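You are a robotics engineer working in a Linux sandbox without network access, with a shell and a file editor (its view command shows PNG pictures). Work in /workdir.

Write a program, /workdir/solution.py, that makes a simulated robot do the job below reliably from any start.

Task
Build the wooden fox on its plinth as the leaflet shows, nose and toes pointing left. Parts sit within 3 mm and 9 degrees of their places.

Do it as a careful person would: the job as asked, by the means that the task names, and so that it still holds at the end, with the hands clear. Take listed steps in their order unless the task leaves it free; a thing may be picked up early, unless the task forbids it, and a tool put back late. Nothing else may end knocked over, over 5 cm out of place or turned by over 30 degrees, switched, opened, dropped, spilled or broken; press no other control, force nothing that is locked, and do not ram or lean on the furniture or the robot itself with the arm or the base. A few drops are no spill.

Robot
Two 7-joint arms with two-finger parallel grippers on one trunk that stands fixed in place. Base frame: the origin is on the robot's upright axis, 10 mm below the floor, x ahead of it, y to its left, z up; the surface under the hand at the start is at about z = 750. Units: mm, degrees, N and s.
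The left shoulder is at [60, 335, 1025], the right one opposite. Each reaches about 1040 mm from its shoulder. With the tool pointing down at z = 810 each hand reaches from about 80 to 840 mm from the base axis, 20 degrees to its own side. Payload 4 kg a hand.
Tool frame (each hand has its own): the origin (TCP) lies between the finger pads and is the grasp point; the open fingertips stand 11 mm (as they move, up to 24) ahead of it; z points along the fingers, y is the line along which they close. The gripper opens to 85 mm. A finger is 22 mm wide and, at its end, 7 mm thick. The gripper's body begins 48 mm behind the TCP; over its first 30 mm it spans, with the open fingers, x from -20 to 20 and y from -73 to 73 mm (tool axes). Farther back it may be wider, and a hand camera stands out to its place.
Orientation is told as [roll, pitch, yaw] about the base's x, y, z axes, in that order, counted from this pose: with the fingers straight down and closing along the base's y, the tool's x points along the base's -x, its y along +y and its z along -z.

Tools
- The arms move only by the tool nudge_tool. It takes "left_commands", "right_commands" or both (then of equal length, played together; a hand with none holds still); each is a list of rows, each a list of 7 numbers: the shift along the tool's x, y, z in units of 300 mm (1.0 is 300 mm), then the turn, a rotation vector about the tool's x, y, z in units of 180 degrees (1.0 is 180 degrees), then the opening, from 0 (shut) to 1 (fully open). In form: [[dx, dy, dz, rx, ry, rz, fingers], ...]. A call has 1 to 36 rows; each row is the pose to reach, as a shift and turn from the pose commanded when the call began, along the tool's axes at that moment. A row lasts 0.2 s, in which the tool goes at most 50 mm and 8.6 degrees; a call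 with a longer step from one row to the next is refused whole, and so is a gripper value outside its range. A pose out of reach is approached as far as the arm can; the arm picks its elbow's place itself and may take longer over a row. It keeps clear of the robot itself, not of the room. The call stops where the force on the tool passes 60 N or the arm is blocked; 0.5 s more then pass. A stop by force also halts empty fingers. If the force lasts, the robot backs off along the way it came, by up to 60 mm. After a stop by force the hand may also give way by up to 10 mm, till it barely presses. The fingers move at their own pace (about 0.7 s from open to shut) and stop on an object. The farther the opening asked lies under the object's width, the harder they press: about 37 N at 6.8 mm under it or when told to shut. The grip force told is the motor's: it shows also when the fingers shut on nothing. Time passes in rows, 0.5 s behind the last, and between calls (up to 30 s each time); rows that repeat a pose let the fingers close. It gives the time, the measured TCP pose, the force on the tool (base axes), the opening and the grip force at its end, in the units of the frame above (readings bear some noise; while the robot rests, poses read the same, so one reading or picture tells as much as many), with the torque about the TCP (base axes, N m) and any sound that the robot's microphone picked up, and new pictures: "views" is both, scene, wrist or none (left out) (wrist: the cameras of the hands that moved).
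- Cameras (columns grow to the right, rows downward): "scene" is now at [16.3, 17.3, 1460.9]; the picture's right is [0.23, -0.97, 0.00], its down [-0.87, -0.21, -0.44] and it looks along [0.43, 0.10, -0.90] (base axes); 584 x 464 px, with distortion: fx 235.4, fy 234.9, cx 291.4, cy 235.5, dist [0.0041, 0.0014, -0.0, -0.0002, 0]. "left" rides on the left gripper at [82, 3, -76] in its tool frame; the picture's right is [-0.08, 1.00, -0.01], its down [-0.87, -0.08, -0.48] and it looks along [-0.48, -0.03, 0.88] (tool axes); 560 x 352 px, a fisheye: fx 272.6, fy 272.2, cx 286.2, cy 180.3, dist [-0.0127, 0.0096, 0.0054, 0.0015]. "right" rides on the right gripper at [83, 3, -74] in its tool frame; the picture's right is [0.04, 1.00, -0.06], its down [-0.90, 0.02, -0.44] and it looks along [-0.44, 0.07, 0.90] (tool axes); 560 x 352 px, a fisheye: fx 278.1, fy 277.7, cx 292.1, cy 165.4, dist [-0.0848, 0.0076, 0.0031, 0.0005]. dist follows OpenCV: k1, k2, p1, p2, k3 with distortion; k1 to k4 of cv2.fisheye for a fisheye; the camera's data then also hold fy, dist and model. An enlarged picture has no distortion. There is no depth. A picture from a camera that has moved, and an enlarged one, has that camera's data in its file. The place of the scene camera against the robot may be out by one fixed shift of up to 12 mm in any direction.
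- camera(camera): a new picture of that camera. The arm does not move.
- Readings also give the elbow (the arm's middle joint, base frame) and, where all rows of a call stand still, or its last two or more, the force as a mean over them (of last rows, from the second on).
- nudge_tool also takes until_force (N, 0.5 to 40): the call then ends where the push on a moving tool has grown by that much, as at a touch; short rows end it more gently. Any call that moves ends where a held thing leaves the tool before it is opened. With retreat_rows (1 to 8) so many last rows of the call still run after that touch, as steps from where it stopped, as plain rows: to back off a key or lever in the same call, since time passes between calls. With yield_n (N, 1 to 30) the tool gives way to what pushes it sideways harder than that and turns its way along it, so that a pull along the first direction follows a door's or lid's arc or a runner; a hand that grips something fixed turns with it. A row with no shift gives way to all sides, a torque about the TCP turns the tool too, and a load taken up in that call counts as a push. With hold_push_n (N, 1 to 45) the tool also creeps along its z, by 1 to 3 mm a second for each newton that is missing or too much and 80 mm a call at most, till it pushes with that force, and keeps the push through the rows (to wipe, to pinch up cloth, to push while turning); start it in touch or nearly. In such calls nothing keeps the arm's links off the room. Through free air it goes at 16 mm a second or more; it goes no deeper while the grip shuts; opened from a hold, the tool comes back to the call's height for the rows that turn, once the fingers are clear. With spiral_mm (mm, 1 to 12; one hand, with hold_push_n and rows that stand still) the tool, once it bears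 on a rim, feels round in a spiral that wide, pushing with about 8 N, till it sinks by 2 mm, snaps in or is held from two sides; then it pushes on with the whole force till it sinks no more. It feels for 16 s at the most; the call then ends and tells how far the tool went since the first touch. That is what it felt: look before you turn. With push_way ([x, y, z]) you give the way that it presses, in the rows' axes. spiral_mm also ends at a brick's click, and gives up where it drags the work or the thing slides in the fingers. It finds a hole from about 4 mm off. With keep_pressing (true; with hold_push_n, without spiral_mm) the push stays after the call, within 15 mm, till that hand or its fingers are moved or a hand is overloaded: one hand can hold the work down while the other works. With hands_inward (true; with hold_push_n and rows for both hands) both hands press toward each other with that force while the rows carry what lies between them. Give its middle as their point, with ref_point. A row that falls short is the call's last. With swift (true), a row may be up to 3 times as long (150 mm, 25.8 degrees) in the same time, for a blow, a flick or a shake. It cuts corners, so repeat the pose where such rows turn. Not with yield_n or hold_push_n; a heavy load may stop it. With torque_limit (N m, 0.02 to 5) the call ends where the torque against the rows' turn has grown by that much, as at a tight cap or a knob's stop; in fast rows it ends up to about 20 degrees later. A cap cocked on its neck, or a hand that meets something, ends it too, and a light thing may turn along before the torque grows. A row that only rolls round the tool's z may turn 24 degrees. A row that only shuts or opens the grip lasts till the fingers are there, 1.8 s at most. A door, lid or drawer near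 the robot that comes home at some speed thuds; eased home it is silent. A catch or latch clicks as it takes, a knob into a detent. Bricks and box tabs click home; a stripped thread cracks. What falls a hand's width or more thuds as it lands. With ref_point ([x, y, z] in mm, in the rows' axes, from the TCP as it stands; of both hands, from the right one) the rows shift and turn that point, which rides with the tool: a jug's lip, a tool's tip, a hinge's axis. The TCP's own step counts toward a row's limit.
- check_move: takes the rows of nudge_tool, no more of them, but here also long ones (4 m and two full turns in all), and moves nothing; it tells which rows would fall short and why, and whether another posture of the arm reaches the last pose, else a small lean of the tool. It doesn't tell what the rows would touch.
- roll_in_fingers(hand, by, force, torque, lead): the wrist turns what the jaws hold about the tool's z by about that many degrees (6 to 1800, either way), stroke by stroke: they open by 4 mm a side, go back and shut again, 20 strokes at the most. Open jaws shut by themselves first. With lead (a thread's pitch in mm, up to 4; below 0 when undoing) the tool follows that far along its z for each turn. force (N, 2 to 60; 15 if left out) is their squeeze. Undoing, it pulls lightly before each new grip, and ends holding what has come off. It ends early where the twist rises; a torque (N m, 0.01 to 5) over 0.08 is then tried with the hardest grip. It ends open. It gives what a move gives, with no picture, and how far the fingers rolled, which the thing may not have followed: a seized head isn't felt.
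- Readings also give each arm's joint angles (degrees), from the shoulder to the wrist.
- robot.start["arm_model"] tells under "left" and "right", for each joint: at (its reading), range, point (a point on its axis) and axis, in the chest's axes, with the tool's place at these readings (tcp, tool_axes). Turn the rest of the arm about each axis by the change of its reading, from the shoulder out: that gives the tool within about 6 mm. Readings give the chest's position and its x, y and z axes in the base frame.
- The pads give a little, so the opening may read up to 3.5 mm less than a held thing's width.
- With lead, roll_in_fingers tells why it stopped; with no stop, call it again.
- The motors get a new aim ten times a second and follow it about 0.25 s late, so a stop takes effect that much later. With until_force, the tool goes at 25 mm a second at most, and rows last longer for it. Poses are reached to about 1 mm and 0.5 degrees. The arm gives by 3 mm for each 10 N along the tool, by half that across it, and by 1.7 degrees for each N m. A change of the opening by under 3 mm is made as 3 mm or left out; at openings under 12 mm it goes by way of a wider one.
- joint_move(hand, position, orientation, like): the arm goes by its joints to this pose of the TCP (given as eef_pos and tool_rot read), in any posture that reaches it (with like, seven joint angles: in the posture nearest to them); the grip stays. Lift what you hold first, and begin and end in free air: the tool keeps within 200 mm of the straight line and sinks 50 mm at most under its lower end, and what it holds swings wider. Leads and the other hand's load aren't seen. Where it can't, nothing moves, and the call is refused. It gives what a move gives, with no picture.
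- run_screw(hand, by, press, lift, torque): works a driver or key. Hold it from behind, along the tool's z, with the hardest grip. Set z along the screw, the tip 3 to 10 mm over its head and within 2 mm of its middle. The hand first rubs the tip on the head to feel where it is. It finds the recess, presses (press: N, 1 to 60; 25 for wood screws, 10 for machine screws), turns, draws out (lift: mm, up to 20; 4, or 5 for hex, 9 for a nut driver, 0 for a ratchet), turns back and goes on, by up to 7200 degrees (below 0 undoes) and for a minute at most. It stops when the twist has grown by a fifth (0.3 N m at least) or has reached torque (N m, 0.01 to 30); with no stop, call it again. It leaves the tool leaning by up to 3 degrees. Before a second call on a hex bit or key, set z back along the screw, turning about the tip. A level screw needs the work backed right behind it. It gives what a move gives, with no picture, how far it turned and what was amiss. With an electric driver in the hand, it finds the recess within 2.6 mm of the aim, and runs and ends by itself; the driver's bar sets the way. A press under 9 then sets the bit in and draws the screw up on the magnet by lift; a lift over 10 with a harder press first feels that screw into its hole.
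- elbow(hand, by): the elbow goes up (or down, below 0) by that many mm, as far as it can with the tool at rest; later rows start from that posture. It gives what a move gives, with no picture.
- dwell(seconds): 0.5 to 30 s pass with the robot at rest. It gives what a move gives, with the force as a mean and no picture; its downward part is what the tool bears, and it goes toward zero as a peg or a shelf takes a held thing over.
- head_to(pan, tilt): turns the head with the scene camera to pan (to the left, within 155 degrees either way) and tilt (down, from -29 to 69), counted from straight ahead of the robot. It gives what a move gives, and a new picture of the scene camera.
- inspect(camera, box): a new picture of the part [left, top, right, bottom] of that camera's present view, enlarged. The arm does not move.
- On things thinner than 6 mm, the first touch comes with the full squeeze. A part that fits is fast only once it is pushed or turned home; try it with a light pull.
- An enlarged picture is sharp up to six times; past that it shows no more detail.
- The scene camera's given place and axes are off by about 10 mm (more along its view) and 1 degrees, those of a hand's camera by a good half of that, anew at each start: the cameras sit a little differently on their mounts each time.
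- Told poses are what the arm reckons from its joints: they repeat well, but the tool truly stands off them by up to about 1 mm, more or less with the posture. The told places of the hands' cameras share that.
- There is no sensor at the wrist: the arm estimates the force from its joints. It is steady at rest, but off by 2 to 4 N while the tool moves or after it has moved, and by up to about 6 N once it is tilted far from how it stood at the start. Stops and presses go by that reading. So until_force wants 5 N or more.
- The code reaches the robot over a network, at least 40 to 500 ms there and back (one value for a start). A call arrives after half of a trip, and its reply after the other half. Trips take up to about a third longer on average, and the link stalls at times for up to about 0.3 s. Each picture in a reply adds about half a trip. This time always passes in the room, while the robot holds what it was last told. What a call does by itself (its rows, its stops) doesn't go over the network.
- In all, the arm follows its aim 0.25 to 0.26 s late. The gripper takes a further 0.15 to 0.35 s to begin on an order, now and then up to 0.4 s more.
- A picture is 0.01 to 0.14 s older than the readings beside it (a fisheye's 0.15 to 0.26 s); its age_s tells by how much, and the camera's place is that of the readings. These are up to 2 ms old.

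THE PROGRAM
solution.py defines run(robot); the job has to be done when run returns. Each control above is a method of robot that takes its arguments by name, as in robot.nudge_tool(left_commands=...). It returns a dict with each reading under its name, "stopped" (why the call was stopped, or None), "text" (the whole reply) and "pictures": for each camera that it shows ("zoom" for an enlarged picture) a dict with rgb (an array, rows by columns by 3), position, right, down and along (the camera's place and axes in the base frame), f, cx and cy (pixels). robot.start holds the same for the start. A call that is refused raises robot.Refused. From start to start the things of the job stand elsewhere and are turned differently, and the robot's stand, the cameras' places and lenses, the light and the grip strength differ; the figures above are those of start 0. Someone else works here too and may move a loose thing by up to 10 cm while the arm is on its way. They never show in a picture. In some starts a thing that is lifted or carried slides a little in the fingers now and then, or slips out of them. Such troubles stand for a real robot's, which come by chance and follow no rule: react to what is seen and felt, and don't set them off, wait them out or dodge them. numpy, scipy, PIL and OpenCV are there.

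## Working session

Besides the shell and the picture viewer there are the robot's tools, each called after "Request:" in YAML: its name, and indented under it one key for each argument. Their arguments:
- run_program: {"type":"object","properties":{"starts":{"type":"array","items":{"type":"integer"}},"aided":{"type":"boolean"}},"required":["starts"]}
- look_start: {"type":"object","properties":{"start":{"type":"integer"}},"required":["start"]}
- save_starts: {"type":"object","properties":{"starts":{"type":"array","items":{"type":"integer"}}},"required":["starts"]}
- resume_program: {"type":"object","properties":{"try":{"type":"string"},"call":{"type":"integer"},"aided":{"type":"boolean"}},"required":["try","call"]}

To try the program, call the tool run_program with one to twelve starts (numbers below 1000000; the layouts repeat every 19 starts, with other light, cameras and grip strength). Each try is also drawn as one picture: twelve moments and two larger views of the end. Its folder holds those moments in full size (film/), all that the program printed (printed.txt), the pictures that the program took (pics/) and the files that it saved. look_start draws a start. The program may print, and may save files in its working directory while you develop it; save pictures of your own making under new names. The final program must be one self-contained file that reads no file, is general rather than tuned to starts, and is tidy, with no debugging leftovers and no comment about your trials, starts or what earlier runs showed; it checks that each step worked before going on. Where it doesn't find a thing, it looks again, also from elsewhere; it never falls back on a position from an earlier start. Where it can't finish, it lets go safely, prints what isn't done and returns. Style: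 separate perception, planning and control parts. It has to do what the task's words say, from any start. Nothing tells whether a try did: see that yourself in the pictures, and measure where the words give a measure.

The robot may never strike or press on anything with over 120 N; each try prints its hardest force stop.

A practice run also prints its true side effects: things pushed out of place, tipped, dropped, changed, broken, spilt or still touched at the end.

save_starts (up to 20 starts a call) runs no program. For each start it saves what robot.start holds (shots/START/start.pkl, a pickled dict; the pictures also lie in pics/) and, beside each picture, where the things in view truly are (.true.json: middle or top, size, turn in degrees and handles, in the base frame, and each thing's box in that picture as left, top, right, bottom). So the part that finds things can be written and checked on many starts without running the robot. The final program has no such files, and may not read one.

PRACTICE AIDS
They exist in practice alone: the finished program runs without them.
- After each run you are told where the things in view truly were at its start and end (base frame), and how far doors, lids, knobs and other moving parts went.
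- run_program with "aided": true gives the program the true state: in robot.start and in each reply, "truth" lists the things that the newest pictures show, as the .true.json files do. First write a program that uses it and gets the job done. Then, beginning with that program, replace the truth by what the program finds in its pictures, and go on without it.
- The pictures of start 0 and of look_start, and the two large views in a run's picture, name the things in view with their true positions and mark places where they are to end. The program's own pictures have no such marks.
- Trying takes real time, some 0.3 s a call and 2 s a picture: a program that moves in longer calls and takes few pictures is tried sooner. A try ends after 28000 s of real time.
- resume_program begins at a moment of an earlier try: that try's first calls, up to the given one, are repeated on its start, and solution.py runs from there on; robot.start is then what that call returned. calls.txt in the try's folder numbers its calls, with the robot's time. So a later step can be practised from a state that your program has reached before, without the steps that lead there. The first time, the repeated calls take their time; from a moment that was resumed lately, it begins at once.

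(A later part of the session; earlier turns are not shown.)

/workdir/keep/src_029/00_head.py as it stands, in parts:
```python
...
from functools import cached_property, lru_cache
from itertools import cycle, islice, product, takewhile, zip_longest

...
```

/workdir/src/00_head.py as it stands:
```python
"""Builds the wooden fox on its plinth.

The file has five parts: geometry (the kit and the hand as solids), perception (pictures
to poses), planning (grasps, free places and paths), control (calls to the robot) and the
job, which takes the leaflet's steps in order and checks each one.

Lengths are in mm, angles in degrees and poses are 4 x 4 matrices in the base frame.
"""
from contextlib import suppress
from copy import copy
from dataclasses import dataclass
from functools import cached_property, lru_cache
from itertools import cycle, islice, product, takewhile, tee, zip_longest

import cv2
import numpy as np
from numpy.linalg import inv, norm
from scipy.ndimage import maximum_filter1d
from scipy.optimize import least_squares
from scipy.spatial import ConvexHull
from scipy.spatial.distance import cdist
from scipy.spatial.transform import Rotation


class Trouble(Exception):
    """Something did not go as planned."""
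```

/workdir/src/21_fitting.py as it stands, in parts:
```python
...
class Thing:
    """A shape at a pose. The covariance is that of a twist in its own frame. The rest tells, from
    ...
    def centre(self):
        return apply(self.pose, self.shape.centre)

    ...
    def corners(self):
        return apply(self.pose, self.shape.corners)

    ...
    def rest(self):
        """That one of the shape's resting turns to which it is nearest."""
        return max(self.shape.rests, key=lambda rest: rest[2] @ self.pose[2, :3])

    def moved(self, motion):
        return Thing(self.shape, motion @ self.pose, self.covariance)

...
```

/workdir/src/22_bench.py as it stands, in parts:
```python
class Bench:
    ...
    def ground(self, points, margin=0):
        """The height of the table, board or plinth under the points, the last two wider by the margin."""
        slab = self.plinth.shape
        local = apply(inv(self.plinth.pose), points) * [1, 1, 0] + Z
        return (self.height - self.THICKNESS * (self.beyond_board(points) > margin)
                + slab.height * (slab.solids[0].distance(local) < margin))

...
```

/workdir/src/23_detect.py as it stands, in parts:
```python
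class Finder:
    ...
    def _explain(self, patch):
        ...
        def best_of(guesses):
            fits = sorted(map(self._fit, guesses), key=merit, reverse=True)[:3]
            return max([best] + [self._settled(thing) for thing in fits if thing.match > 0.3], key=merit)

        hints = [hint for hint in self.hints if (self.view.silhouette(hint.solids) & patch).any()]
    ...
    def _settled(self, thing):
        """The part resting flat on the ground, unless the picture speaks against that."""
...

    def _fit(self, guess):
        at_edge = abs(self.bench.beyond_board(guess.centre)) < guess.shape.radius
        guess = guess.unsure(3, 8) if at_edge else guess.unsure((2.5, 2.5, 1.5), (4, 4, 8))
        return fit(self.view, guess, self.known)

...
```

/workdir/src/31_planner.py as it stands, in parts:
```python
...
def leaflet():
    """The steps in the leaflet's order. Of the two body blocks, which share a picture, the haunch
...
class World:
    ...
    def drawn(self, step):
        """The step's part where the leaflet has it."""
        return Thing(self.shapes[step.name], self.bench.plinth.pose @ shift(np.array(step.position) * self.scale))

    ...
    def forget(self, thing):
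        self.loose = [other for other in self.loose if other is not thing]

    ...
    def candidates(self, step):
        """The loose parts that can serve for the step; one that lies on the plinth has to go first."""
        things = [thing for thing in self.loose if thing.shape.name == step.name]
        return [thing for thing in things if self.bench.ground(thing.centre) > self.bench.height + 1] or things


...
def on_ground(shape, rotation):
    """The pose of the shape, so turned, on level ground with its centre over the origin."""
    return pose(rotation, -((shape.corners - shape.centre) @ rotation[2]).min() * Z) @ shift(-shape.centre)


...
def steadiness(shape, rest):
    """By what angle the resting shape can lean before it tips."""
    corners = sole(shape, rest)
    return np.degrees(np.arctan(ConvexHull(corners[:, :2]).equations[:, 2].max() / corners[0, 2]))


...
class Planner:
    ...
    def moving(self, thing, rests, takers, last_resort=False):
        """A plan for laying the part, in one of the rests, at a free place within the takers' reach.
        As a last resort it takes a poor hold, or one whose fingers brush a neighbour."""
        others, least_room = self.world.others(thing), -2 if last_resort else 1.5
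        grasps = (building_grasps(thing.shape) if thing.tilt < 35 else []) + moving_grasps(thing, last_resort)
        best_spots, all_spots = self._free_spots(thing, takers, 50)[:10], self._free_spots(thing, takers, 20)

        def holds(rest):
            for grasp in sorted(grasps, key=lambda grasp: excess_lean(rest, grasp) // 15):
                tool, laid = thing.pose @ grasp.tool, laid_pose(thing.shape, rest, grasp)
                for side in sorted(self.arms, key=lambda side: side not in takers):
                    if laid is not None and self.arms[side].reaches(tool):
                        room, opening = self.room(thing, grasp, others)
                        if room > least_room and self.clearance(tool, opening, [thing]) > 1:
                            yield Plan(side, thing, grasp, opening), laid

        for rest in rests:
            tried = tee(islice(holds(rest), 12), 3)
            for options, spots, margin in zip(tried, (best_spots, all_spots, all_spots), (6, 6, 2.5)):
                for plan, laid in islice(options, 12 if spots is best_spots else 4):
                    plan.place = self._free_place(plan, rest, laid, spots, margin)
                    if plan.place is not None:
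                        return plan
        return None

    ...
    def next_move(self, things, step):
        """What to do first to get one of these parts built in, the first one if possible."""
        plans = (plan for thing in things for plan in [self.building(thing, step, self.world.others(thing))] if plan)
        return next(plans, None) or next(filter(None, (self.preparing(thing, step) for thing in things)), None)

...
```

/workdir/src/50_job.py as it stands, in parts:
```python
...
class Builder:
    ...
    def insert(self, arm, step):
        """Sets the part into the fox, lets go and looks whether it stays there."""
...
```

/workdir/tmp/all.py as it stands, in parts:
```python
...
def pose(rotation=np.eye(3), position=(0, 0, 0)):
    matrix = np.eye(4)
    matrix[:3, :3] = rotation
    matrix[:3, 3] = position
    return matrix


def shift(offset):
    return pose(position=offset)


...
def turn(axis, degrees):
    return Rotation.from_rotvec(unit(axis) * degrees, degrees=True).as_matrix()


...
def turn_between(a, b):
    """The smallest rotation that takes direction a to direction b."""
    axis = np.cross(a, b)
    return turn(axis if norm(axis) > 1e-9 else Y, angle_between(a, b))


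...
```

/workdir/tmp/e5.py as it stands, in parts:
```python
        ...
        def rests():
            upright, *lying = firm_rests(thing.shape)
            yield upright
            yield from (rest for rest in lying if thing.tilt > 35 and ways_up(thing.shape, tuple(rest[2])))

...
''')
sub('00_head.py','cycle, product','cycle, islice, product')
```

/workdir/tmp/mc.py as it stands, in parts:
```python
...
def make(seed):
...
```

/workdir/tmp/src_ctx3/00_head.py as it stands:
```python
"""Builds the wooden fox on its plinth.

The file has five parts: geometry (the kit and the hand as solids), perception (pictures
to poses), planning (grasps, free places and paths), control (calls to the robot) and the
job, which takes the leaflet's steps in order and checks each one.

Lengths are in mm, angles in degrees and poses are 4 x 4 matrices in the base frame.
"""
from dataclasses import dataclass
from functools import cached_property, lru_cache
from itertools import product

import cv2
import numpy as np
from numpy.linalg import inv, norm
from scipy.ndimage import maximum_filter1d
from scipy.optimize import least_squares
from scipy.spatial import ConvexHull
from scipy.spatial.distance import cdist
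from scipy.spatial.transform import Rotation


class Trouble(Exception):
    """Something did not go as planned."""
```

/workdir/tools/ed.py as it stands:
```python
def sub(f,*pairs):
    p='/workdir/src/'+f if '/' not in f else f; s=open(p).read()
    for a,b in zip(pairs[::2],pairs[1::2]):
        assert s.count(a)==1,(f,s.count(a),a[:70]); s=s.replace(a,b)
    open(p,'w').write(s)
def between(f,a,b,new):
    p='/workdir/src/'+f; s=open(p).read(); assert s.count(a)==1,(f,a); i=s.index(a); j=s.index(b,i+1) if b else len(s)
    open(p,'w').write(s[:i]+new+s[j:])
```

View /workdir/tmp/m.png

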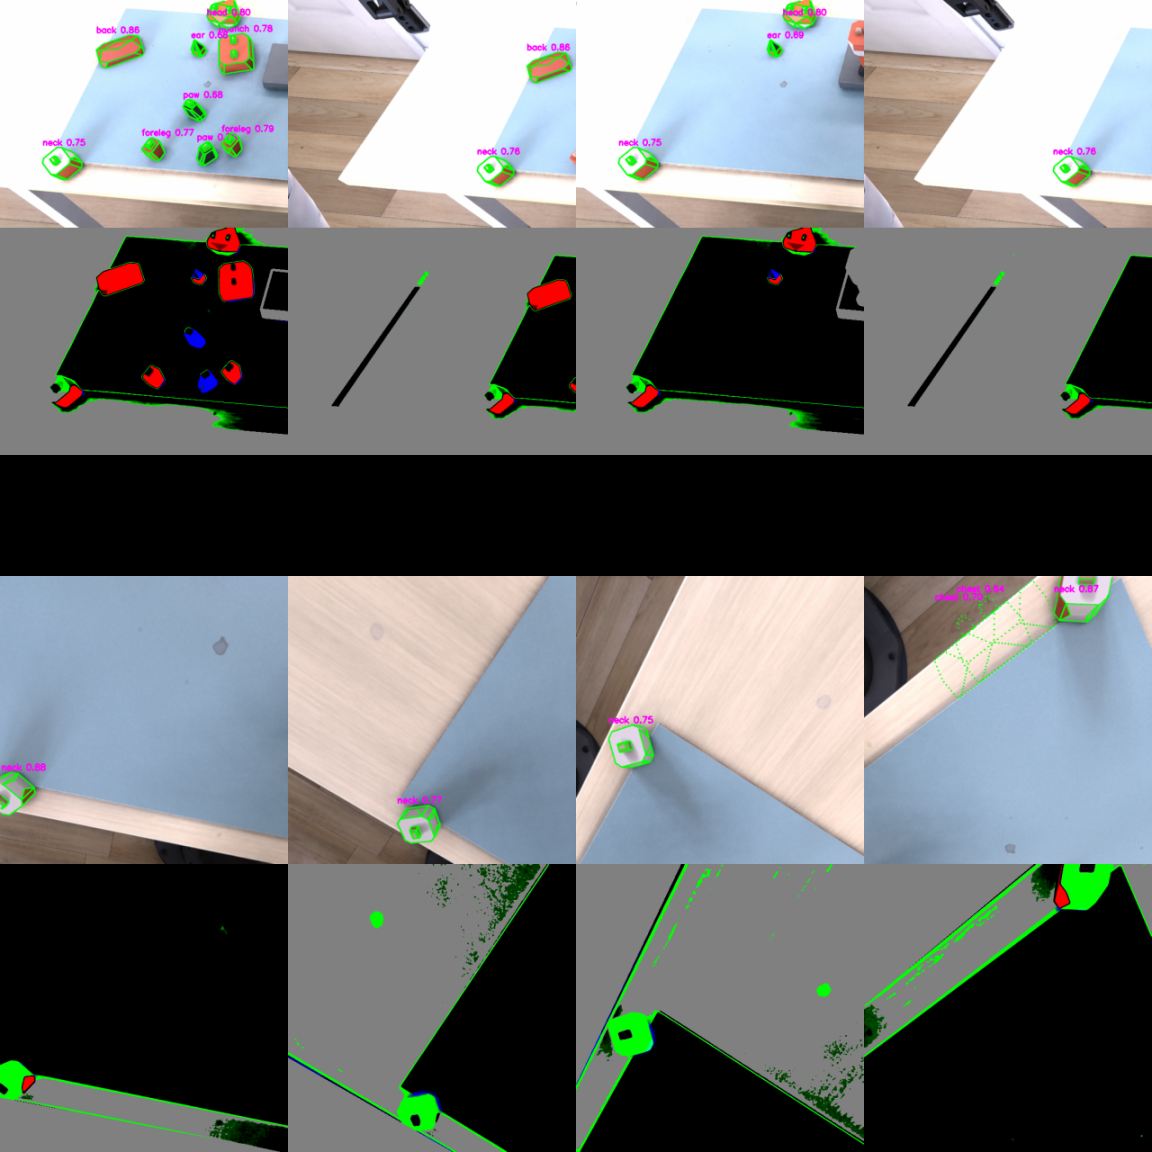

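```bash
cd /workdir && sed -n '/def ground/,/def drawn_in/p' src/22_bench.py && python3 - <<'E'
import sys; sys.path.insert(0,'tools')
from ed import *
sub('23_detect.py','''            return max([best] + [self._settled(thing) for thing in fits if thing.match > 0.3], key=merit)
''','''            settled = [self._settled(thing) for thing in fits if thing.match > 0.3]
            return max([best, *filter(self._may_rest, settled)], key=merit)
''','''    def _fit(self, guess):''','''    def _may_rest(self, thing):
        """Whether the part is low enough to lie on the bench or another part, or is over the plinth."""
        bench = self.bench
        return thing.corners[:, 2].min() < bench.height + 40 or bench.ground(thing.centre, 20) > bench.height + 1

    def _fit(self, guess):''')
E
R="runs/022_start40005 runs/022_start2020 runs/022_start700013 runs/022_start40011 runs/021_start2016 runs/021_start2018 runs/021_start2019 runs/021_start2022 runs/030_start810000 runs/030_start810005"
(for k in hand scene; do for r in 0 1; do echo "== $k $r"; N=22 python3 tools/evalfind.py $k $r $R | cut -c1-130; done; done) > tmp/ef.txt 2>&1; cat tmp/ef.txt | grep "==\|Counter"
```

```text
    def ground(self, points, margin=0):
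        """The height of the table, board or plinth under the points, the last two wider by the margin."""
        slab = self.plinth.shape
        local = apply(inv(self.plinth.pose), points) * [1, 1, 0] + Z
        return (self.height - self.THICKNESS * (self.beyond_board(points) > margin)
                + slab.height * (slab.solids[0].distance(local) < margin))

    def drawn_in(self, tool, opening=85, margin=5):
== hand 0
Counter({'time': 191, 'ok': 171, 'extra': 13, 'miss': 2, 'place': 2}) sec/view 0.0 ok match pct 1,5,25,50 [0.71 0.74 0.82 0.87]
== hand 1
Counter({'time': 191, 'ok': 172, 'extra': 13, 'place': 2, 'miss': 1}) sec/view 0.6 ok match pct 1,5,25,50 [0.71 0.75 0.82 0.87]
== scene 0
Counter({'ok': 244, 'time': 100, 'miss': 13, 'extra': 6, 'place': 3, 'turn': 3, 'name': 1}) sec/view 0.1 ok match pct 1,5,25,50 [0
== scene 1
Counter({'ok': 255, 'time': 100, 'extra': 9, 'place': 3, 'turn': 3, 'miss': 2, 'name': 1}) sec/view 1.9 ok match pct 1,5,25,50 [0.
```

```bash
cd /workdir && sed -n '/== hand 1/,/== scene 0/p' tmp/ef.txt | cut -c1-110; sed -n '/== scene 1/,$p' tmp/ef.txt | cut -c1-110
cat > tmp/mc2.py <<'E'
"""one part forced to lie in each of its steady rests, on the full board"""
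import sys; sys.path.insert(0,'tmp')
from mc import *
import mc
OLD=len(sys.argv)>3
if OLD:
    g=dict(vars(sys.modules['dev'])); exec(open('keep/src_029/31_planner.py').read(),g); mc.Planner=g['Planner']
def job(seed):
    w,pl=make(seed); b=w.bench; R=np.random.default_rng(seed+5); steps=leaflet()
    k=[0,0,0,4,6][seed%5]; step=steps[k]
    for s in steps[:k]: w.forget(w.candidates(s)[0]); w.built[s]=w.drawn(s)
    t=w.candidates(step)[0]; s=t.shape; w.forget(t); rests=[r for r in s.rests[1:] if steadiness(s,r)>12]
    t=Thing(s,pose(turn(Z,R.uniform(0,360)),[*t.centre[:2],0])@on_ground(s,rests[R.integers(len(rests))])); t=t.moved(shift(b.ground(t.corners).max()*Z)); w.loose.append(t); slow=0
    for k in range(8):
        t0=time.time(); p=pl.next_move([t],step); slow=max(slow,time.time()-t0)
        if not p: return seed,99,slow
        if p.place is None: return seed,k,slow
        w.forget(p.thing); q=Thing(p.thing.shape,p.place); Q=q.pose[:3,:3]; n=Thing(q.shape,shift([*q.centre[:2],b.height])@on_ground(q.shape,turn_between(Q@q.rest[2],Z)@Q)); w.loose.insert(0,n)
        if p.thing is t: t=n
    return seed,50,slow
from multiprocessing import Pool
from collections import Counter
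res=Pool(2).map(job,range(int(sys.argv[1]),int(sys.argv[2])),1)
print(sorted(Counter(r[1] for r in res).items()),'slowest',round(max(r[2] for r in res)),[r[:2] for r in res if r[1]>4])
E
timeout 270 python3 tmp/mc2.py 0 150 old; timeout 290 python3 tmp/mc2.py 0 150
```

```text
== hand 1
Counter({'time': 191, 'ok': 172, 'extra': 13, 'place': 2, 'miss': 1}) sec/view 0.6 ok match pct 1,5,25,50 [0.7
extra 022_start40005 352 haunch@[ 393.9 -119.5  752. ] yaw 0.4 tilt 0.2 m0.87 p0.98 s1.00
extra 022_start700013 253 foreleg@[414.1   5.7 745.3] yaw 159.9 tilt 0.2 m0.93 p0.90 s1.00
extra 022_start700013 260 foreleg@[414.6   6.  745.1] yaw -19.7 tilt 0.2 m0.93 p0.86 s1.00
extra 022_start40011 360 back@[604.5 407.9 748.2] yaw -55.8 tilt 0.0 m0.86 p0.98 s1.00
extra 021_start2016 132 paw@[423.8 -62.2 744.9] yaw -128.3 tilt 89.4 m0.90 p0.94 s1.00
extra 021_start2016 190 paw@[424.7 -60.4 747.9] yaw 58.3 tilt 90.1 m0.84 p0.92 s1.00
extra 021_start2016 215 paw@[414.3  21.6 739.6] yaw 40.1 tilt 0.0 m0.81 p0.92 s1.00
extra 021_start2016 399 chest@[374.6  69.5 739.2] yaw 97.5 tilt 0.2 m0.81 p0.97 s1.00
extra 021_start2018 259 thigh@[ 569.5 -249.   740.2] yaw 52.0 tilt 0.1 m0.87 p0.89 s1.00
extra 021_start2018 283 thigh@[ 570.  -249.2  740.1] yaw 52.0 tilt 0.0 m0.89 p0.93 s1.00
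extra 030_start810000 143 paw@[266.6  -0.6 747. ] yaw -120.1 tilt 0.0 m0.88 p0.95 s1.00
extra 030_start810000 219 paw@[437.  408.2 747.1] yaw -39.9 tilt 0.0 m0.90 p0.92 s1.00
extra 030_start810000 293 foreleg@[304.2   1.6 747. ] yaw -59.8 tilt 0.1 m0.93 p0.94 s1.00
miss 022_start40011 360 back [628. 453. 758.]
place 030_start810005 362 ear ear 0.73 0 0 0 [-3.5  0.1 -7.1]
place 030_start810005 380 ear ear 0.79 0 1 0 [-2.  -0.2 -4. ]
== scene 0
== scene 1
Counter({'ok': 255, 'time': 100, 'extra': 9, 'place': 3, 'turn': 3, 'miss': 2, 'name': 1}) sec/view 1.9 ok mat
extra 022_start40005 60 ear@[644.2 -93.  760.7] yaw -106.8 tilt 66.6 m0.58 p0.68 s0.52
extra 022_start2020 54 paw@[ 769.8 -695.1  740.9] yaw 121.2 tilt 90.0 m0.56 p0.95 s0.57
extra 022_start2020 55 paw@[ 759.8 -680.7  750.2] yaw 41.9 tilt 110.5 m0.72 p1.00 s0.74
extra 022_start700013 56 paw@[871.3  22.9 758.8] yaw -72.4 tilt 130.8 m0.72 p0.87 s1.00
extra 022_start700013 58 ear@[880.   29.6 740.8] yaw 116.0 tilt 24.4 m0.56 p0.75 s1.00
extra 022_start40011 60 haunch@[581.  228.1 791.4] yaw -57.2 tilt 92.4 m0.72 p0.94 s0.55
extra 021_start2022 64 paw@[771.7 668.9 750.9] yaw -46.9 tilt 113.0 m0.72 p0.96 s0.68
extra 030_start810000 65 paw@[379.3 133.9 767.5] yaw -125.8 tilt 116.7 m0.58 p0.86 s0.75
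extra 030_start810005 58 thigh@[704.  259.  750.1] yaw -17.0 tilt 14.2 m0.55 p0.97 s0.84
miss 030_start810000 60 paw [314. -90. 764.]
miss 030_start810000 66 paw [292. 483. 746.]
name 021_start2022 61 chest haunch 0.54 -179 0 0 [ 3.7 -1.7  0.7]
place 022_start40011 62 head head 0.77 1 0 0 [ 7.6  4.5 -8.3]
place 021_start2016 61 paw paw 0.8 -1 0 0 [ 4.5  7.3 -8.7]
place 021_start2016 63 paw paw 0.79 -1 0 0 [ 4.5  7.3 -8.7]
turn 021_start2022 57 thigh thigh 0.73 179 139 0 [ 2.5 -0.1  0.2]
turn 021_start2022 59 paw paw 0.81 1 107 0 [ 1.5 -0.3 -0.5]
turn 021_start2022 59 paw paw 0.84 -178 175 0 [-13.6   2.5   0.5]
[(1, 105), (2, 42), (50, 3)] slowest 3 [(26, 50), (60, 50), (130, 50)]
[(1, 105), (2, 45)] slowest 3 []
```

```bash
cd /workdir && python3 - <<'E'
import sys; sys.path.insert(0,'tools')
from ed import *
sub('31_planner.py','''            tried = tee(islice(holds(rest), 12), 3)
            for options, spots, margin in zip(tried, (best_spots, all_spots, all_spots), (6, 6, 2.5)):
                for plan, laid in islice(options, 12 if spots is best_spots else 4):
''','''            options = list(islice(holds(rest), 12))
            for most, spots, margin in ((12, best_spots, 6), (4, all_spots, 6), (4, all_spots, 2.5)):
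                for plan, laid in options[:most]:
''')
sub('00_head.py','takewhile, tee, zip_longest','takewhile, zip_longest')
E
timeout 280 python3 tmp/mc2.py 150 400; timeout 280 python3 tmp/mc.py 0 50 | cut -c1-200; tools/build.sh
```

```text
[(1, 172), (2, 71), (3, 6), (4, 1)] slowest 5 []
48 20 2 FAIL0 back[753.  92.] t0 ways36 pl[665. 102.]
19 18.64 5
2150 solution.py
```

Request:
run_program:
  starts: [820006,820007,820008,820009,820010,820011,820012,820013,820015,820016,820018,820022]

```text
start 820006: the program ran to its end; ended at 785 s after 517 calls; force stops 0; side effects: none; picture: runs/031_start820006/film.png
truly, at the start (base frame, mm): black paw middle [425.0, 350.0, 756.0], turned 150.0 degrees; black paw middle [403.0, 424.0, 756.0], turned -104.0 degrees; black paw middle [431.0, -54.0, 756.0], turned 138.0 degrees; black paw middle [388.0, -28.0, 756.0], turned -166.0 degrees; foreleg block middle [483.0, 421.0, 758.0], turned 49.0 degrees; foreleg block middle [428.0, 302.0, 758.0], turned -107.0 degrees; thigh block middle [565.0, -269.0, 758.0], turned 32.0 degrees; thigh block middle [431.0, -231.0, 758.0], turned -105.0 degrees; chest block middle [377.0, 190.0, 755.0], turned -87.0 degrees; haunch block middle [576.0, -341.0, 756.0], turned 138.0 degrees; back block middle [647.0, 218.0, 750.0], turned -66.0 degrees; neck block middle [496.0, 359.0, 756.0], turned -137.0 degrees; fox head middle [645.0, 376.0, 758.0], turned -130.0 degrees; fox ear middle [428.0, 76.0, 756.0], turned 112.0 degrees; fox ear middle [501.0, -331.0, 756.0], turned 108.0 degrees; tail block middle [583.0, -165.0, 764.0], turned -123.0 degrees
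truly, at the end (base frame, mm): black paw middle [569.0, 68.0, 776.0], turned -94.0 degrees; black paw middle [606.0, 65.0, 776.0], turned -94.0 degrees; black paw middle [600.0, -15.0, 776.0], turned -94.0 degrees; black paw middle [564.0, -13.0, 776.0], turned -94.0 degrees; foreleg block middle [569.0, 63.0, 802.0], turned -94.0 degrees; foreleg block middle [605.0, 60.0, 802.0], turned -94.0 degrees; thigh block middle [600.0, -18.0, 802.0], turned -94.0 degrees; thigh block middle [564.0, -15.0, 802.0], turned -94.0 degrees; chest block middle [587.0, 55.0, 828.0], turned -94.0 degrees; haunch block middle [582.0, -13.0, 828.0], turned -94.0 degrees; back block middle [584.0, 19.0, 846.0], turned -94.0 degrees; neck block middle [589.0, 74.0, 853.0], turned -94.0 degrees; fox head middle [590.0, 90.0, 879.0], turned -94.0 degrees; fox ear middle [576.0, 77.0, 905.0], turned -94.0 degrees; fox ear middle [601.0, 76.0, 905.0], turned -94.0 degrees; tail block middle [581.0, -35.0, 861.0], turned -94.0 degrees
built 17 t 784.3 wall 1016

start 820007: the program ran to its end; ended at 855 s after 601 calls; force stops 0; side effects: none; picture: runs/031_start820007/film.png
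truly, at the start (base frame, mm): black paw middle [401.0, -6.0, 774.0], turned 125.0 degrees; black paw middle [375.0, -145.0, 774.0], turned 25.0 degrees; black paw middle [495.0, -152.0, 774.0], turned 27.0 degrees; black paw middle [377.0, -240.0, 774.0], turned -145.0 degrees; foreleg block middle [327.0, 249.0, 776.0], turned 86.0 degrees; foreleg block middle [353.0, -8.0, 776.0], turned -120.0 degrees; thigh block middle [422.0, -392.0, 776.0], turned 120.0 degrees; thigh block middle [600.0, -424.0, 776.0], turned 116.0 degrees; chest block middle [542.0, 363.0, 771.0], turned 95.0 degrees; haunch block middle [592.0, -316.0, 774.0], turned 93.0 degrees; back block middle [621.0, 196.0, 767.0], turned 30.0 degrees; neck block middle [476.0, 233.0, 774.0], turned 86.0 degrees; fox head middle [668.0, 130.0, 776.0], turned -169.0 degrees; fox ear middle [447.0, 120.0, 774.0], turned -16.0 degrees; fox ear middle [590.0, -383.0, 774.0], turned -166.0 degrees; tail block middle [619.0, -246.0, 782.0], turned -24.0 degrees
truly, at the end (base frame, mm): black paw middle [584.0, 5.0, 795.0], turned -85.0 degrees; black paw middle [591.0, -79.0, 795.0], turned -85.0 degrees; black paw middle [553.0, -82.0, 795.0], turned -85.0 degrees; black paw middle [546.0, 2.0, 795.0], turned -85.0 degrees; foreleg block middle [546.0, -3.0, 822.0], turned -85.0 degrees; foreleg block middle [584.0, 0.0, 822.0], turned 95.0 degrees; thigh block middle [554.0, -85.0, 822.0], turned -85.0 degrees; thigh block middle [592.0, -81.0, 822.0], turned -85.0 degrees; chest block middle [566.0, -8.0, 849.0], turned -85.0 degrees; haunch block middle [573.0, -80.0, 849.0], turned -85.0 degrees; back block middle [570.0, -46.0, 868.0], turned 95.0 degrees; neck block middle [565.0, 11.0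, 875.0], turned -85.0 degrees; fox head middle [563.0, 28.0, 902.0], turned -85.0 degrees; fox ear middle [551.0, 12.0, 929.0], turned 95.0 degrees; fox ear middle [578.0, 15.0, 929.0], turned 95.0 degrees; tail block middle [575.0, -102.0, 883.0], turned -85.0 degrees
built 17 t 854.8 wall 1076

start 820008: the program ran to its end; ended at 860 s after 533 calls; force stops 0; side effects: none; picture: runs/031_start820008/film.png
truly, at the start (base frame, mm): black paw middle [409.0, 319.0, 758.0], turned -69.0 degrees; black paw middle [426.0, 19.0, 758.0], turned -121.0 degrees; black paw middle [390.0, 21.0, 758.0], turned 78.0 degrees; black paw middle [416.0, -215.0, 758.0], turned 98.0 degrees; foreleg block middle [522.0, 147.0, 760.0], turned 75.0 degrees; foreleg block middle [371.0, 318.0, 760.0], turned -75.0 degrees; thigh block middle [568.0, -287.0, 760.0], turned -80.0 degrees; thigh block middle [391.0, -59.0, 760.0], turned 45.0 degrees; chest block middle [373.0, 154.0, 758.0], turned -128.0 degrees; haunch block middle [641.0, 196.0, 758.0], turned 97.0 degrees; back block middle [685.0, -76.0, 751.0], turned -105.0 degrees; neck block middle [422.0, 229.0, 758.0], turned -157.0 degrees; fox head middle [689.0, -438.0, 760.0], turned 71.0 degrees; fox ear middle [577.0, 177.0, 758.0], turned -22.0 degrees; fox ear middle [680.0, -305.0, 758.0], turned 163.0 degrees; tail block middle [620.0, -237.0, 766.0], turned 113.0 degrees
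truly, at the end (base frame, mm): black paw middle [571.0, -90.0, 777.0], turned -87.0 degrees; black paw middle [567.0, -11.0, 777.0], turned -87.0 degrees; black paw middle [603.0, -9.0, 777.0], turned -87.0 degrees; black paw middle [607.0, -89.0, 777.0], turned -87.0 degrees; foreleg block middle [568.0, -16.0, 803.0], turned 93.0 degrees; foreleg block middle [603.0, -14.0, 803.0], turned -87.0 degrees; thigh block middle [607.0, -91.0, 803.0], turned -87.0 degrees; thigh block middle [571.0, -93.0, 803.0], turned -87.0 degrees; chest block middle [586.0, -21.0, 829.0], turned -87.0 degrees; haunch block middle [589.0, -89.0, 829.0], turned -87.0 degrees; back block middle [588.0, -57.0, 847.0], turned -87.0 degrees; neck block middle [585.0, -3.0, 853.0], turned -88.0 degrees; fox head middle [585.0, 13.0, 879.0], turned -87.0 degrees; fox ear middle [598.0, 0.0, 905.0], turned 93.0 degrees; fox ear middle [572.0, -1.0, 905.0], turned -87.0 degrees; tail block middle [591.0, -111.0, 861.0], turned -87.0 degrees
built 17 t 859.1 wall 1055

start 820009: the program ran to its end; ended at 1024 s after 579 calls; force stops 0; side effects: none; picture: runs/031_start820009/film.png
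truly, at the start (base frame, mm): black paw middle [378.0, -26.0, 769.0], turned 70.0 degrees; black paw middle [364.0, 192.0, 769.0], turned 7.0 degrees; black paw middle [479.0, -144.0, 769.0], turned 153.0 degrees; black paw middle [333.0, -102.0, 769.0], turned -91.0 degrees; foreleg block middle [475.0, 355.0, 771.0], turned 72.0 degrees; foreleg block middle [341.0, -160.0, 771.0], turned 52.0 degrees; thigh block middle [505.0, -366.0, 771.0], turned -110.0 degrees; thigh block middle [418.0, -132.0, 771.0], turned -121.0 degrees; chest block middle [632.0, -14.0, 769.0], turned -24.0 degrees; haunch block middle [515.0, 244.0, 769.0], turned 11.0 degrees; back block middle [646.0, 126.0, 763.0], turned 112.0 degrees; neck block middle [453.0, 116.0, 769.0], turned -57.0 degrees; fox head middle [653.0, -299.0, 771.0], turned -129.0 degrees; fox ear middle [304.0, 72.0, 753.0], turned -45.0 degrees; fox ear middle [419.0, -292.0, 769.0], turned 38.0 degrees; tail block middle [565.0, -217.0, 777.0], turned -114.0 degrees
truly, at the end (base frame, mm): black paw middle [551.0, 23.0, 788.0], turned -90.0 degrees; black paw middle [517.0, -53.0, 788.0], turned -90.0 degrees; black paw middle [551.0, -53.0, 788.0], turned -90.0 degrees; black paw middle [517.0, 23.0, 788.0], turned -90.0 degrees; foreleg block middle [517.0, 19.0, 813.0], turned 90.0 degrees; foreleg block middle [552.0, 19.0, 813.0], turned 90.0 degrees; thigh block middle [517.0, -56.0, 813.0], turned -90.0 degrees; thigh block middle [552.0, -56.0, 813.0], turned -90.0 degrees; chest block middle [535.0, 12.0, 837.0], turned -90.0 degrees; haunch block middle [534.0, -53.0, 837.0], turned -90.0 degrees; back block middle [535.0, -22.0, 854.0], turned 90.0 degrees; neck block middle [535.0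, 30.0, 860.0], turned -90.0 degrees; fox head middle [535.0, 46.0, 885.0], turned -90.0 degrees; fox ear middle [523.0, 33.0, 910.0], turned 90.0 degrees; fox ear middle [547.0, 33.0, 910.0], turned -90.0 degrees; tail block middle [534.0, -73.0, 868.0], turned -90.0 degrees
built 17 t 1022.9 wall 1213

start 820010: the program ran to its end; ended at 1409 s after 787 calls; force stops 0; side effects: none; picture: runs/031_start820010/film.png
truly, at the start (base frame, mm): black paw middle [532.0, 251.0, 757.0], turned -158.0 degrees; black paw middle [449.0, 182.0, 757.0], turned -105.0 degrees; black paw middle [516.0, -68.0, 757.0], turned 169.0 degrees; black paw middle [528.0, -152.0, 757.0], turned 123.0 degrees; foreleg block middle [429.0, 121.0, 750.0], turned 91.0 degrees; foreleg block middle [516.0, 115.0, 759.0], turned 49.0 degrees; thigh block middle [511.0, -222.0, 759.0], turned 74.0 degrees; thigh block middle [549.0, -124.0, 759.0], turned -14.0 degrees; chest block middle [604.0, 319.0, 757.0], turned -17.0 degrees; haunch block middle [630.0, -256.0, 757.0], turned 53.0 degrees; back block middle [704.0, 300.0, 751.0], turned 51.0 degrees; neck block middle [411.0, 451.0, 757.0], turned 82.0 degrees; fox head middle [735.0, 142.0, 759.0], turned -15.0 degrees; fox ear middle [517.0, 368.0, 757.0], turned -92.0 degrees; fox ear middle [765.0, -132.0, 757.0], turned 177.0 degrees; tail block middle [685.0, -79.0, 765.0], turned -142.0 degrees
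truly, at the end (base frame, mm): black paw middle [676.0, 74.0, 776.0], turned -83.0 degrees; black paw middle [667.0, 149.0, 776.0], turned -83.0 degrees; black paw middle [634.0, 145.0, 776.0], turned -83.0 degrees; black paw middle [642.0, 70.0, 776.0], turned -83.0 degrees; foreleg block middle [634.0, 140.0, 800.0], turned 97.0 degrees; foreleg block middle [668.0, 144.0, 800.0], turned -83.0 degrees; thigh block middle [676.0, 72.0, 800.0], turned -83.0 degrees; thigh block middle [643.0, 68.0, 800.0], turned -83.0 degrees; chest block middle [652.0, 136.0, 825.0], turned -83.0 degrees; haunch block middle [660.0, 72.0, 825.0], turned -83.0 degrees; back block middle [656.0, 103.0, 841.0], turned -83.0 degrees; neck block middle [650.0, 153.0, 847.0], turned -84.0 degrees; fox head middle [649.0, 168.0, 872.0], turned -83.0 degrees; fox ear middle [662.0, 157.0, 896.0], turned 97.0 degrees; fox ear middle [638.0, 154.0, 896.0], turned 97.0 degrees; tail block middle [662.0, 52.0, 855.0], turned -83.0 degrees
built 17 t 1407.3 wall 1621

start 820011: the program ran to its end; ended at 878 s after 629 calls; force stops 0; side effects: none; picture: runs/031_start820011/film.png
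truly, at the start (base frame, mm): black paw middle [302.0, 359.0, 763.0], turned -155.0 degrees; black paw middle [317.0, 303.0, 763.0], turned -63.0 degrees; black paw middle [325.0, -78.0, 763.0], turned -158.0 degrees; black paw middle [458.0, -128.0, 763.0], turned 118.0 degrees; foreleg block middle [284.0, 142.0, 756.0], turned -81.0 degrees; foreleg block middle [464.0, 172.0, 765.0], turned -104.0 degrees; thigh block middle [394.0, -329.0, 765.0], turned -64.0 degrees; thigh block middle [331.0, -306.0, 765.0], turned -147.0 degrees; chest block middle [311.0, 32.0, 763.0], turned 20.0 degrees; haunch block middle [471.0, -310.0, 763.0], turned -37.0 degrees; back block middle [569.0, 175.0, 756.0], turned -167.0 degrees; neck block middle [519.0, -192.0, 763.0], turned -160.0 degrees; fox head middle [641.0, 77.0, 759.0], turned 165.0 degrees; fox ear middle [380.0, 84.0, 763.0], turned -142.0 degrees; fox ear middle [438.0, -385.0, 763.0], turned 100.0 degrees; tail block middle [382.0, 274.0, 771.0], turned 91.0 degrees
truly, at the end (base frame, mm): black paw middle [525.0, -43.0, 782.0], turned -87.0 degrees; black paw middle [485.0, 35.0, 782.0], turned -88.0 degrees; black paw middle [489.0, -45.0, 782.0], turned -87.0 degrees; black paw middle [521.0, 36.0, 782.0], turned -87.0 degrees; foreleg block middle [486.0, 30.0, 808.0], turned 92.0 degrees; foreleg block middle [522.0, 32.0, 808.0], turned 93.0 degrees; thigh block middle [525.0, -46.0, 808.0], turned -88.0 degrees; thigh block middle [489.0, -47.0, 808.0], turned -87.0 degrees; chest block middle [504.0, 25.0, 834.0], turned -88.0 degrees; haunch block middle [507.0, -43.0, 834.0], turned -87.0 degrees; back block middle [506.0, -11.0, 852.0], turned 92.0 degrees; neck block middle [504.0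, 43.0, 858.0], turned -88.0 degrees; fox head middle [503.0, 59.0, 884.0], turned -88.0 degrees; fox ear middle [517.0, 46.0, 910.0], turned 92.0 degrees; fox ear middle [491.0, 45.0, 910.0], turned -87.0 degrees; tail block middle [509.0, -64.0, 866.0], turned -88.0 degrees
built 17 t 877.8 wall 1089

start 820012: the program ran to its end; ended at 735 s after 503 calls; force stops 0; side effects: none; picture: runs/031_start820012/film.png
truly, at the start (base frame, mm): black paw middle [420.0, -273.0, 768.0], turned -23.0 degrees; black paw middle [390.0, 251.0, 768.0], turned -163.0 degrees; black paw middle [338.0, -412.0, 768.0], turned -88.0 degrees; black paw middle [390.0, -189.0, 768.0], turned 137.0 degrees; foreleg block middle [383.0, 115.0, 771.0], turned 32.0 degrees; foreleg block middle [438.0, 84.0, 771.0], turned 5.0 degrees; thigh block middle [596.0, -430.0, 771.0], turned -97.0 degrees; thigh block middle [405.0, -344.0, 771.0], turned -175.0 degrees; chest block middle [467.0, -399.0, 768.0], turned 128.0 degrees; haunch block middle [387.0, -118.0, 768.0], turned 0.0 degrees; back block middle [621.0, 145.0, 762.0], turned 0.0 degrees; neck block middle [531.0, 266.0, 768.0], turned -112.0 degrees; fox head middle [667.0, -79.0, 771.0], turned -121.0 degrees; fox ear middle [394.0, -28.0, 768.0], turned -28.0 degrees; fox ear middle [339.0, -477.0, 768.0], turned -158.0 degrees; tail block middle [569.0, -299.0, 777.0], turned -77.0 degrees
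truly, at the end (base frame, mm): black paw middle [572.0, -153.0, 790.0], turned -96.0 degrees; black paw middle [542.0, -65.0, 790.0], turned -96.0 degrees; black paw middle [534.0, -149.0, 790.0], turned -96.0 degrees; black paw middle [581.0, -68.0, 790.0], turned -96.0 degrees; foreleg block middle [580.0, -73.0, 817.0], turned -96.0 degrees; foreleg block middle [542.0, -70.0, 817.0], turned 84.0 degrees; thigh block middle [572.0, -156.0, 817.0], turned -96.0 degrees; thigh block middle [534.0, -152.0, 817.0], turned -96.0 degrees; chest block middle [561.0, -78.0, 845.0], turned -96.0 degrees; haunch block middle [553.0, -150.0, 845.0], turned -96.0 degrees; back block middle [557.0, -116.0, 864.0], turned 84.0 degrees; neck block middle [563.0, -58.0, 871.0], turned -96.0 degrees; fox head middle [565.0, -41.0, 898.0], turned -96.0 degrees; fox ear middle [577.0, -57.0, 926.0], turned -96.0 degrees; fox ear middle [550.0, -54.0, 926.0], turned -96.0 degrees; tail block middle [551.0, -173.0, 879.0], turned -96.0 degrees
built 17 t 734.1 wall 966

start 820013: the program ran to its end; ended at 1252 s after 781 calls; force stops 0; side effects: none; picture: runs/031_start820013/film.png
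truly, at the start (base frame, mm): black paw middle [314.0, -90.0, 764.0], turned -86.0 degrees; black paw middle [292.0, 483.0, 746.0], turned 180.0 degrees; black paw middle [246.0, -170.0, 764.0], turned 8.0 degrees; black paw middle [266.0, -242.0, 764.0], turned 126.0 degrees; foreleg block middle [300.0, 427.0, 766.0], turned -120.0 degrees; foreleg block middle [309.0, 495.0, 757.0], turned 2.0 degrees; thigh block middle [510.0, -233.0, 766.0], turned 112.0 degrees; thigh block middle [284.0, 125.0, 766.0], turned 15.0 degrees; chest block middle [362.0, 319.0, 764.0], turned 51.0 degrees; haunch block middle [306.0, -168.0, 764.0], turned 75.0 degrees; back block middle [498.0, 311.0, 757.0], turned -41.0 degrees; neck block middle [234.0, 335.0, 764.0], turned 135.0 degrees; fox head middle [537.0, 190.0, 766.0], turned -6.0 degrees; fox ear middle [189.0, 168.0, 744.0], turned 95.0 degrees; fox ear middle [446.0, -246.0, 764.0], turned 153.0 degrees; tail block middle [455.0, -111.0, 772.0], turned 32.0 degrees
truly, at the end (base frame, mm): black paw middle [455.0, 133.0, 784.0], turned -90.0 degrees; black paw middle [417.0, 50.0, 784.0], turned -90.0 degrees; black paw middle [417.0, 133.0, 784.0], turned -90.0 degrees; black paw middle [454.0, 50.0, 784.0], turned -90.0 degrees; foreleg block middle [455.0, 128.0, 811.0], turned -90.0 degrees; foreleg block middle [417.0, 128.0, 811.0], turned -90.0 degrees; thigh block middle [417.0, 48.0, 811.0], turned -90.0 degrees; thigh block middle [455.0, 48.0, 811.0], turned -90.0 degrees; chest block middle [436.0, 121.0, 838.0], turned -90.0 degrees; haunch block middle [436.0, 51.0, 838.0], turned -90.0 degrees; back block middle [436.0, 85.0, 856.0], turned -90.0 degrees; neck block middle [436.0, 141.0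, 863.0], turned -90.0 degrees; fox head middle [436.0, 157.0, 890.0], turned -90.0 degrees; fox ear middle [422.0, 143.0, 917.0], turned 90.0 degrees; fox ear middle [449.0, 143.0, 917.0], turned 90.0 degrees; tail block middle [436.0, 29.0, 871.0], turned -90.0 degrees
built 17 t 1251.7 wall 1436

start 820015: the program ran to its end; ended at 962 s after 682 calls; force stops 0; side effects: none; picture: runs/031_start820015/film.png
truly, at the start (base frame, mm): black paw middle [522.0, -115.0, 767.0], turned -42.0 degrees; black paw middle [577.0, 123.0, 767.0], turned -8.0 degrees; black paw middle [518.0, -233.0, 767.0], turned 9.0 degrees; black paw middle [414.0, -57.0, 767.0], turned 18.0 degrees; foreleg block middle [414.0, 113.0, 769.0], turned 132.0 degrees; foreleg block middle [413.0, 373.0, 769.0], turned 92.0 degrees; thigh block middle [631.0, -282.0, 769.0], turned -31.0 degrees; thigh block middle [518.0, 146.0, 769.0], turned -35.0 degrees; chest block middle [544.0, 343.0, 767.0], turned -63.0 degrees; haunch block middle [640.0, 362.0, 767.0], turned -166.0 degrees; back block middle [730.0, 188.0, 760.0], turned -116.0 degrees; neck block middle [613.0, 429.0, 758.0], turned 5.0 degrees; fox head middle [509.0, -304.0, 769.0], turned 112.0 degrees; fox ear middle [453.0, 319.0, 767.0], turned 177.0 degrees; fox ear middle [437.0, -324.0, 767.0], turned -75.0 degrees; tail block middle [572.0, -177.0, 774.0], turned -145.0 degrees
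truly, at the end (base frame, mm): black paw middle [575.0, 59.0, 786.0], turned -94.0 degrees; black paw middle [570.0, -18.0, 786.0], turned -94.0 degrees; black paw middle [610.0, 56.0, 786.0], turned -94.0 degrees; black paw middle [604.0, -21.0, 786.0], turned -94.0 degrees; foreleg block middle [575.0, 54.0, 811.0], turned 86.0 degrees; foreleg block middle [610.0, 51.0, 811.0], turned -94.0 degrees; thigh block middle [570.0, -21.0, 811.0], turned -94.0 degrees; thigh block middle [604.0, -23.0, 811.0], turned -94.0 degrees; chest block middle [592.0, 47.0, 835.0], turned -95.0 degrees; haunch block middle [588.0, -18.0, 835.0], turned -94.0 degrees; back block middle [590.0, 12.0, 852.0], turned -94.0 degrees; neck block middle [594.0, 64.0, 858.0], turned -95.0 degrees; fox head middle [595.0, 79.0, 883.0], turned -94.0 degrees; fox ear middle [606.0, 65.0, 908.0], turned -94.0 degrees; fox ear middle [582.0, 67.0, 908.0], turned -94.0 degrees; tail block middle [586.0, -39.0, 866.0], turned -94.0 degrees
built 17 t 962.0 wall 1160

start 820016: the program ran to its end; ended at 874 s after 546 calls; force stops 0; side effects: none; picture: runs/031_start820016/film.png
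truly, at the start (base frame, mm): black paw middle [417.0, 238.0, 770.0], turned 56.0 degrees; black paw middle [581.0, 428.0, 770.0], turned -109.0 degrees; black paw middle [422.0, -272.0, 770.0], turned -24.0 degrees; black paw middle [437.0, -95.0, 770.0], turned -120.0 degrees; foreleg block middle [630.0, 479.0, 764.0], turned -15.0 degrees; foreleg block middle [572.0, 187.0, 772.0], turned 107.0 degrees; thigh block middle [478.0, -296.0, 772.0], turned -140.0 degrees; thigh block middle [556.0, -133.0, 772.0], turned 75.0 degrees; chest block middle [497.0, 171.0, 770.0], turned 122.0 degrees; haunch block middle [608.0, -305.0, 770.0], turned -94.0 degrees; back block middle [635.0, 237.0, 763.0], turned 104.0 degrees; neck block middle [515.0, 426.0, 770.0], turned 28.0 degrees; fox head middle [741.0, 298.0, 772.0], turned 172.0 degrees; fox ear middle [514.0, 237.0, 770.0], turned 5.0 degrees; fox ear middle [527.0, -192.0, 770.0], turned 110.0 degrees; tail block middle [629.0, -126.0, 779.0], turned -86.0 degrees
truly, at the end (base frame, mm): black paw middle [631.0, 25.0, 791.0], turned -93.0 degrees; black paw middle [634.0, 110.0, 791.0], turned -92.0 degrees; black paw middle [593.0, 27.0, 791.0], turned -93.0 degrees; black paw middle [596.0, 112.0, 791.0], turned -92.0 degrees; foreleg block middle [634.0, 105.0, 819.0], turned 88.0 degrees; foreleg block middle [596.0, 107.0, 819.0], turned 88.0 degrees; thigh block middle [631.0, 23.0, 819.0], turned -93.0 degrees; thigh block middle [593.0, 24.0, 819.0], turned -92.0 degrees; chest block middle [615.0, 99.0, 846.0], turned -92.0 degrees; haunch block middle [612.0, 27.0, 846.0], turned -92.0 degrees; back block middle [614.0, 61.0, 865.0], turned 88.0 degrees; neck block middle [616.0, 119.0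, 872.0], turned -92.0 degrees; fox head middle [617.0, 135.0, 900.0], turned -92.0 degrees; fox ear middle [630.0, 120.0, 927.0], turned -92.0 degrees; fox ear middle [603.0, 122.0, 927.0], turned -93.0 degrees; tail block middle [611.0, 4.0, 880.0], turned -92.0 degrees
built 17 t 873.0 wall 1089

start 820018: the program ran to its end; ended at 821 s after 579 calls; force stops 0; side effects: none; picture: runs/031_start820018/film.png
truly, at the start (base frame, mm): black paw middle [412.0, 258.0, 765.0], turned -51.0 degrees; black paw middle [493.0, 290.0, 765.0], turned 63.0 degrees; black paw middle [361.0, -243.0, 765.0], turned 60.0 degrees; black paw middle [377.0, -26.0, 765.0], turned -156.0 degrees; foreleg block middle [418.0, 339.0, 767.0], turned -25.0 degrees; foreleg block middle [425.0, 217.0, 767.0], turned 148.0 degrees; thigh block middle [603.0, -279.0, 767.0], turned 49.0 degrees; thigh block middle [397.0, 75.0, 767.0], turned -95.0 degrees; chest block middle [488.0, -138.0, 765.0], turned -152.0 degrees; haunch block middle [614.0, 240.0, 765.0], turned 10.0 degrees; back block middle [628.0, 453.0, 758.0], turned 116.0 degrees; neck block middle [398.0, 478.0, 762.0], turned -136.0 degrees; fox head middle [716.0, 271.0, 767.0], turned 168.0 degrees; fox ear middle [627.0, 310.0, 765.0], turned -22.0 degrees; fox ear middle [564.0, -178.0, 765.0], turned -78.0 degrees; tail block middle [589.0, -108.0, 773.0], turned 99.0 degrees
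truly, at the end (base frame, mm): black paw middle [601.0, 131.0, 786.0], turned -96.0 degrees; black paw middle [563.0, 135.0, 786.0], turned -96.0 degrees; black paw middle [592.0, 46.0, 786.0], turned -96.0 degrees; black paw middle [554.0, 50.0, 786.0], turned -96.0 degrees; foreleg block middle [562.0, 130.0, 814.0], turned 84.0 degrees; foreleg block middle [601.0, 126.0, 814.0], turned -96.0 degrees; thigh block middle [554.0, 47.0, 814.0], turned -96.0 degrees; thigh block middle [592.0, 43.0, 814.0], turned -96.0 degrees; chest block middle [581.0, 121.0, 842.0], turned -96.0 degrees; haunch block middle [574.0, 48.0, 842.0], turned -96.0 degrees; back block middle [577.0, 83.0, 861.0], turned 84.0 degrees; neck block middle [584.0, 141.0, 868.0], turned -96.0 degrees; fox head middle [586.0, 158.0, 896.0], turned -96.0 degrees; fox ear middle [598.0, 142.0, 924.0], turned 84.0 degrees; fox ear middle [570.0, 145.0, 924.0], turned 85.0 degrees; tail block middle [572.0, 25.0, 877.0], turned -96.0 degrees
built 17 t 820.7 wall 1051

start 820022: the program ran to its end; ended at 941 s after 554 calls; force stops 0; side effects: none; picture: runs/031_start820022/film.png
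truly, at the start (base frame, mm): black paw middle [600.0, -27.0, 765.0], turned -52.0 degrees; black paw middle [663.0, 293.0, 765.0], turned -131.0 degrees; black paw middle [474.0, 180.0, 765.0], turned -162.0 degrees; black paw middle [490.0, 18.0, 765.0], turned 136.0 degrees; foreleg block middle [614.0, 383.0, 767.0], turned 27.0 degrees; foreleg block middle [441.0, 255.0, 767.0], turned -119.0 degrees; thigh block middle [669.0, -230.0, 767.0], turned -117.0 degrees; thigh block middle [466.0, -323.0, 758.0], turned -61.0 degrees; chest block middle [500.0, 494.0, 761.0], turned -84.0 degrees; haunch block middle [557.0, -188.0, 765.0], turned 90.0 degrees; back block middle [754.0, 342.0, 759.0], turned 123.0 degrees; neck block middle [643.0, 236.0, 765.0], turned 105.0 degrees; fox head middle [744.0, 235.0, 767.0], turned -35.0 degrees; fox ear middle [680.0, 335.0, 765.0], turned 75.0 degrees; fox ear middle [772.0, -221.0, 765.0], turned 49.0 degrees; tail block middle [691.0, -107.0, 772.0], turned -99.0 degrees
truly, at the end (base frame, mm): black paw middle [677.0, 146.0, 783.0], turned -88.0 degrees; black paw middle [646.0, 71.0, 783.0], turned -88.0 degrees; black paw middle [680.0, 72.0, 783.0], turned -88.0 degrees; black paw middle [643.0, 145.0, 783.0], turned -88.0 degrees; foreleg block middle [644.0, 140.0, 807.0], turned 92.0 degrees; foreleg block middle [677.0, 141.0, 807.0], turned -88.0 degrees; thigh block middle [680.0, 69.0, 807.0], turned -88.0 degrees; thigh block middle [647.0, 68.0, 807.0], turned -88.0 degrees; chest block middle [661.0, 135.0, 831.0], turned -88.0 degrees; haunch block middle [664.0, 72.0, 831.0], turned -88.0 degrees; back block middle [662.0, 102.0, 848.0], turned 92.0 degrees; neck block middle [660.0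, 152.0, 854.0], turned -88.0 degrees; fox head middle [660.0, 167.0, 878.0], turned -88.0 degrees; fox ear middle [672.0, 154.0, 902.0], turned 92.0 degrees; fox ear middle [649.0, 154.0, 902.0], turned 93.0 degrees; tail block middle [665.0, 52.0, 861.0], turned -87.0 degrees
built 17 t 940.1 wall 1170
```

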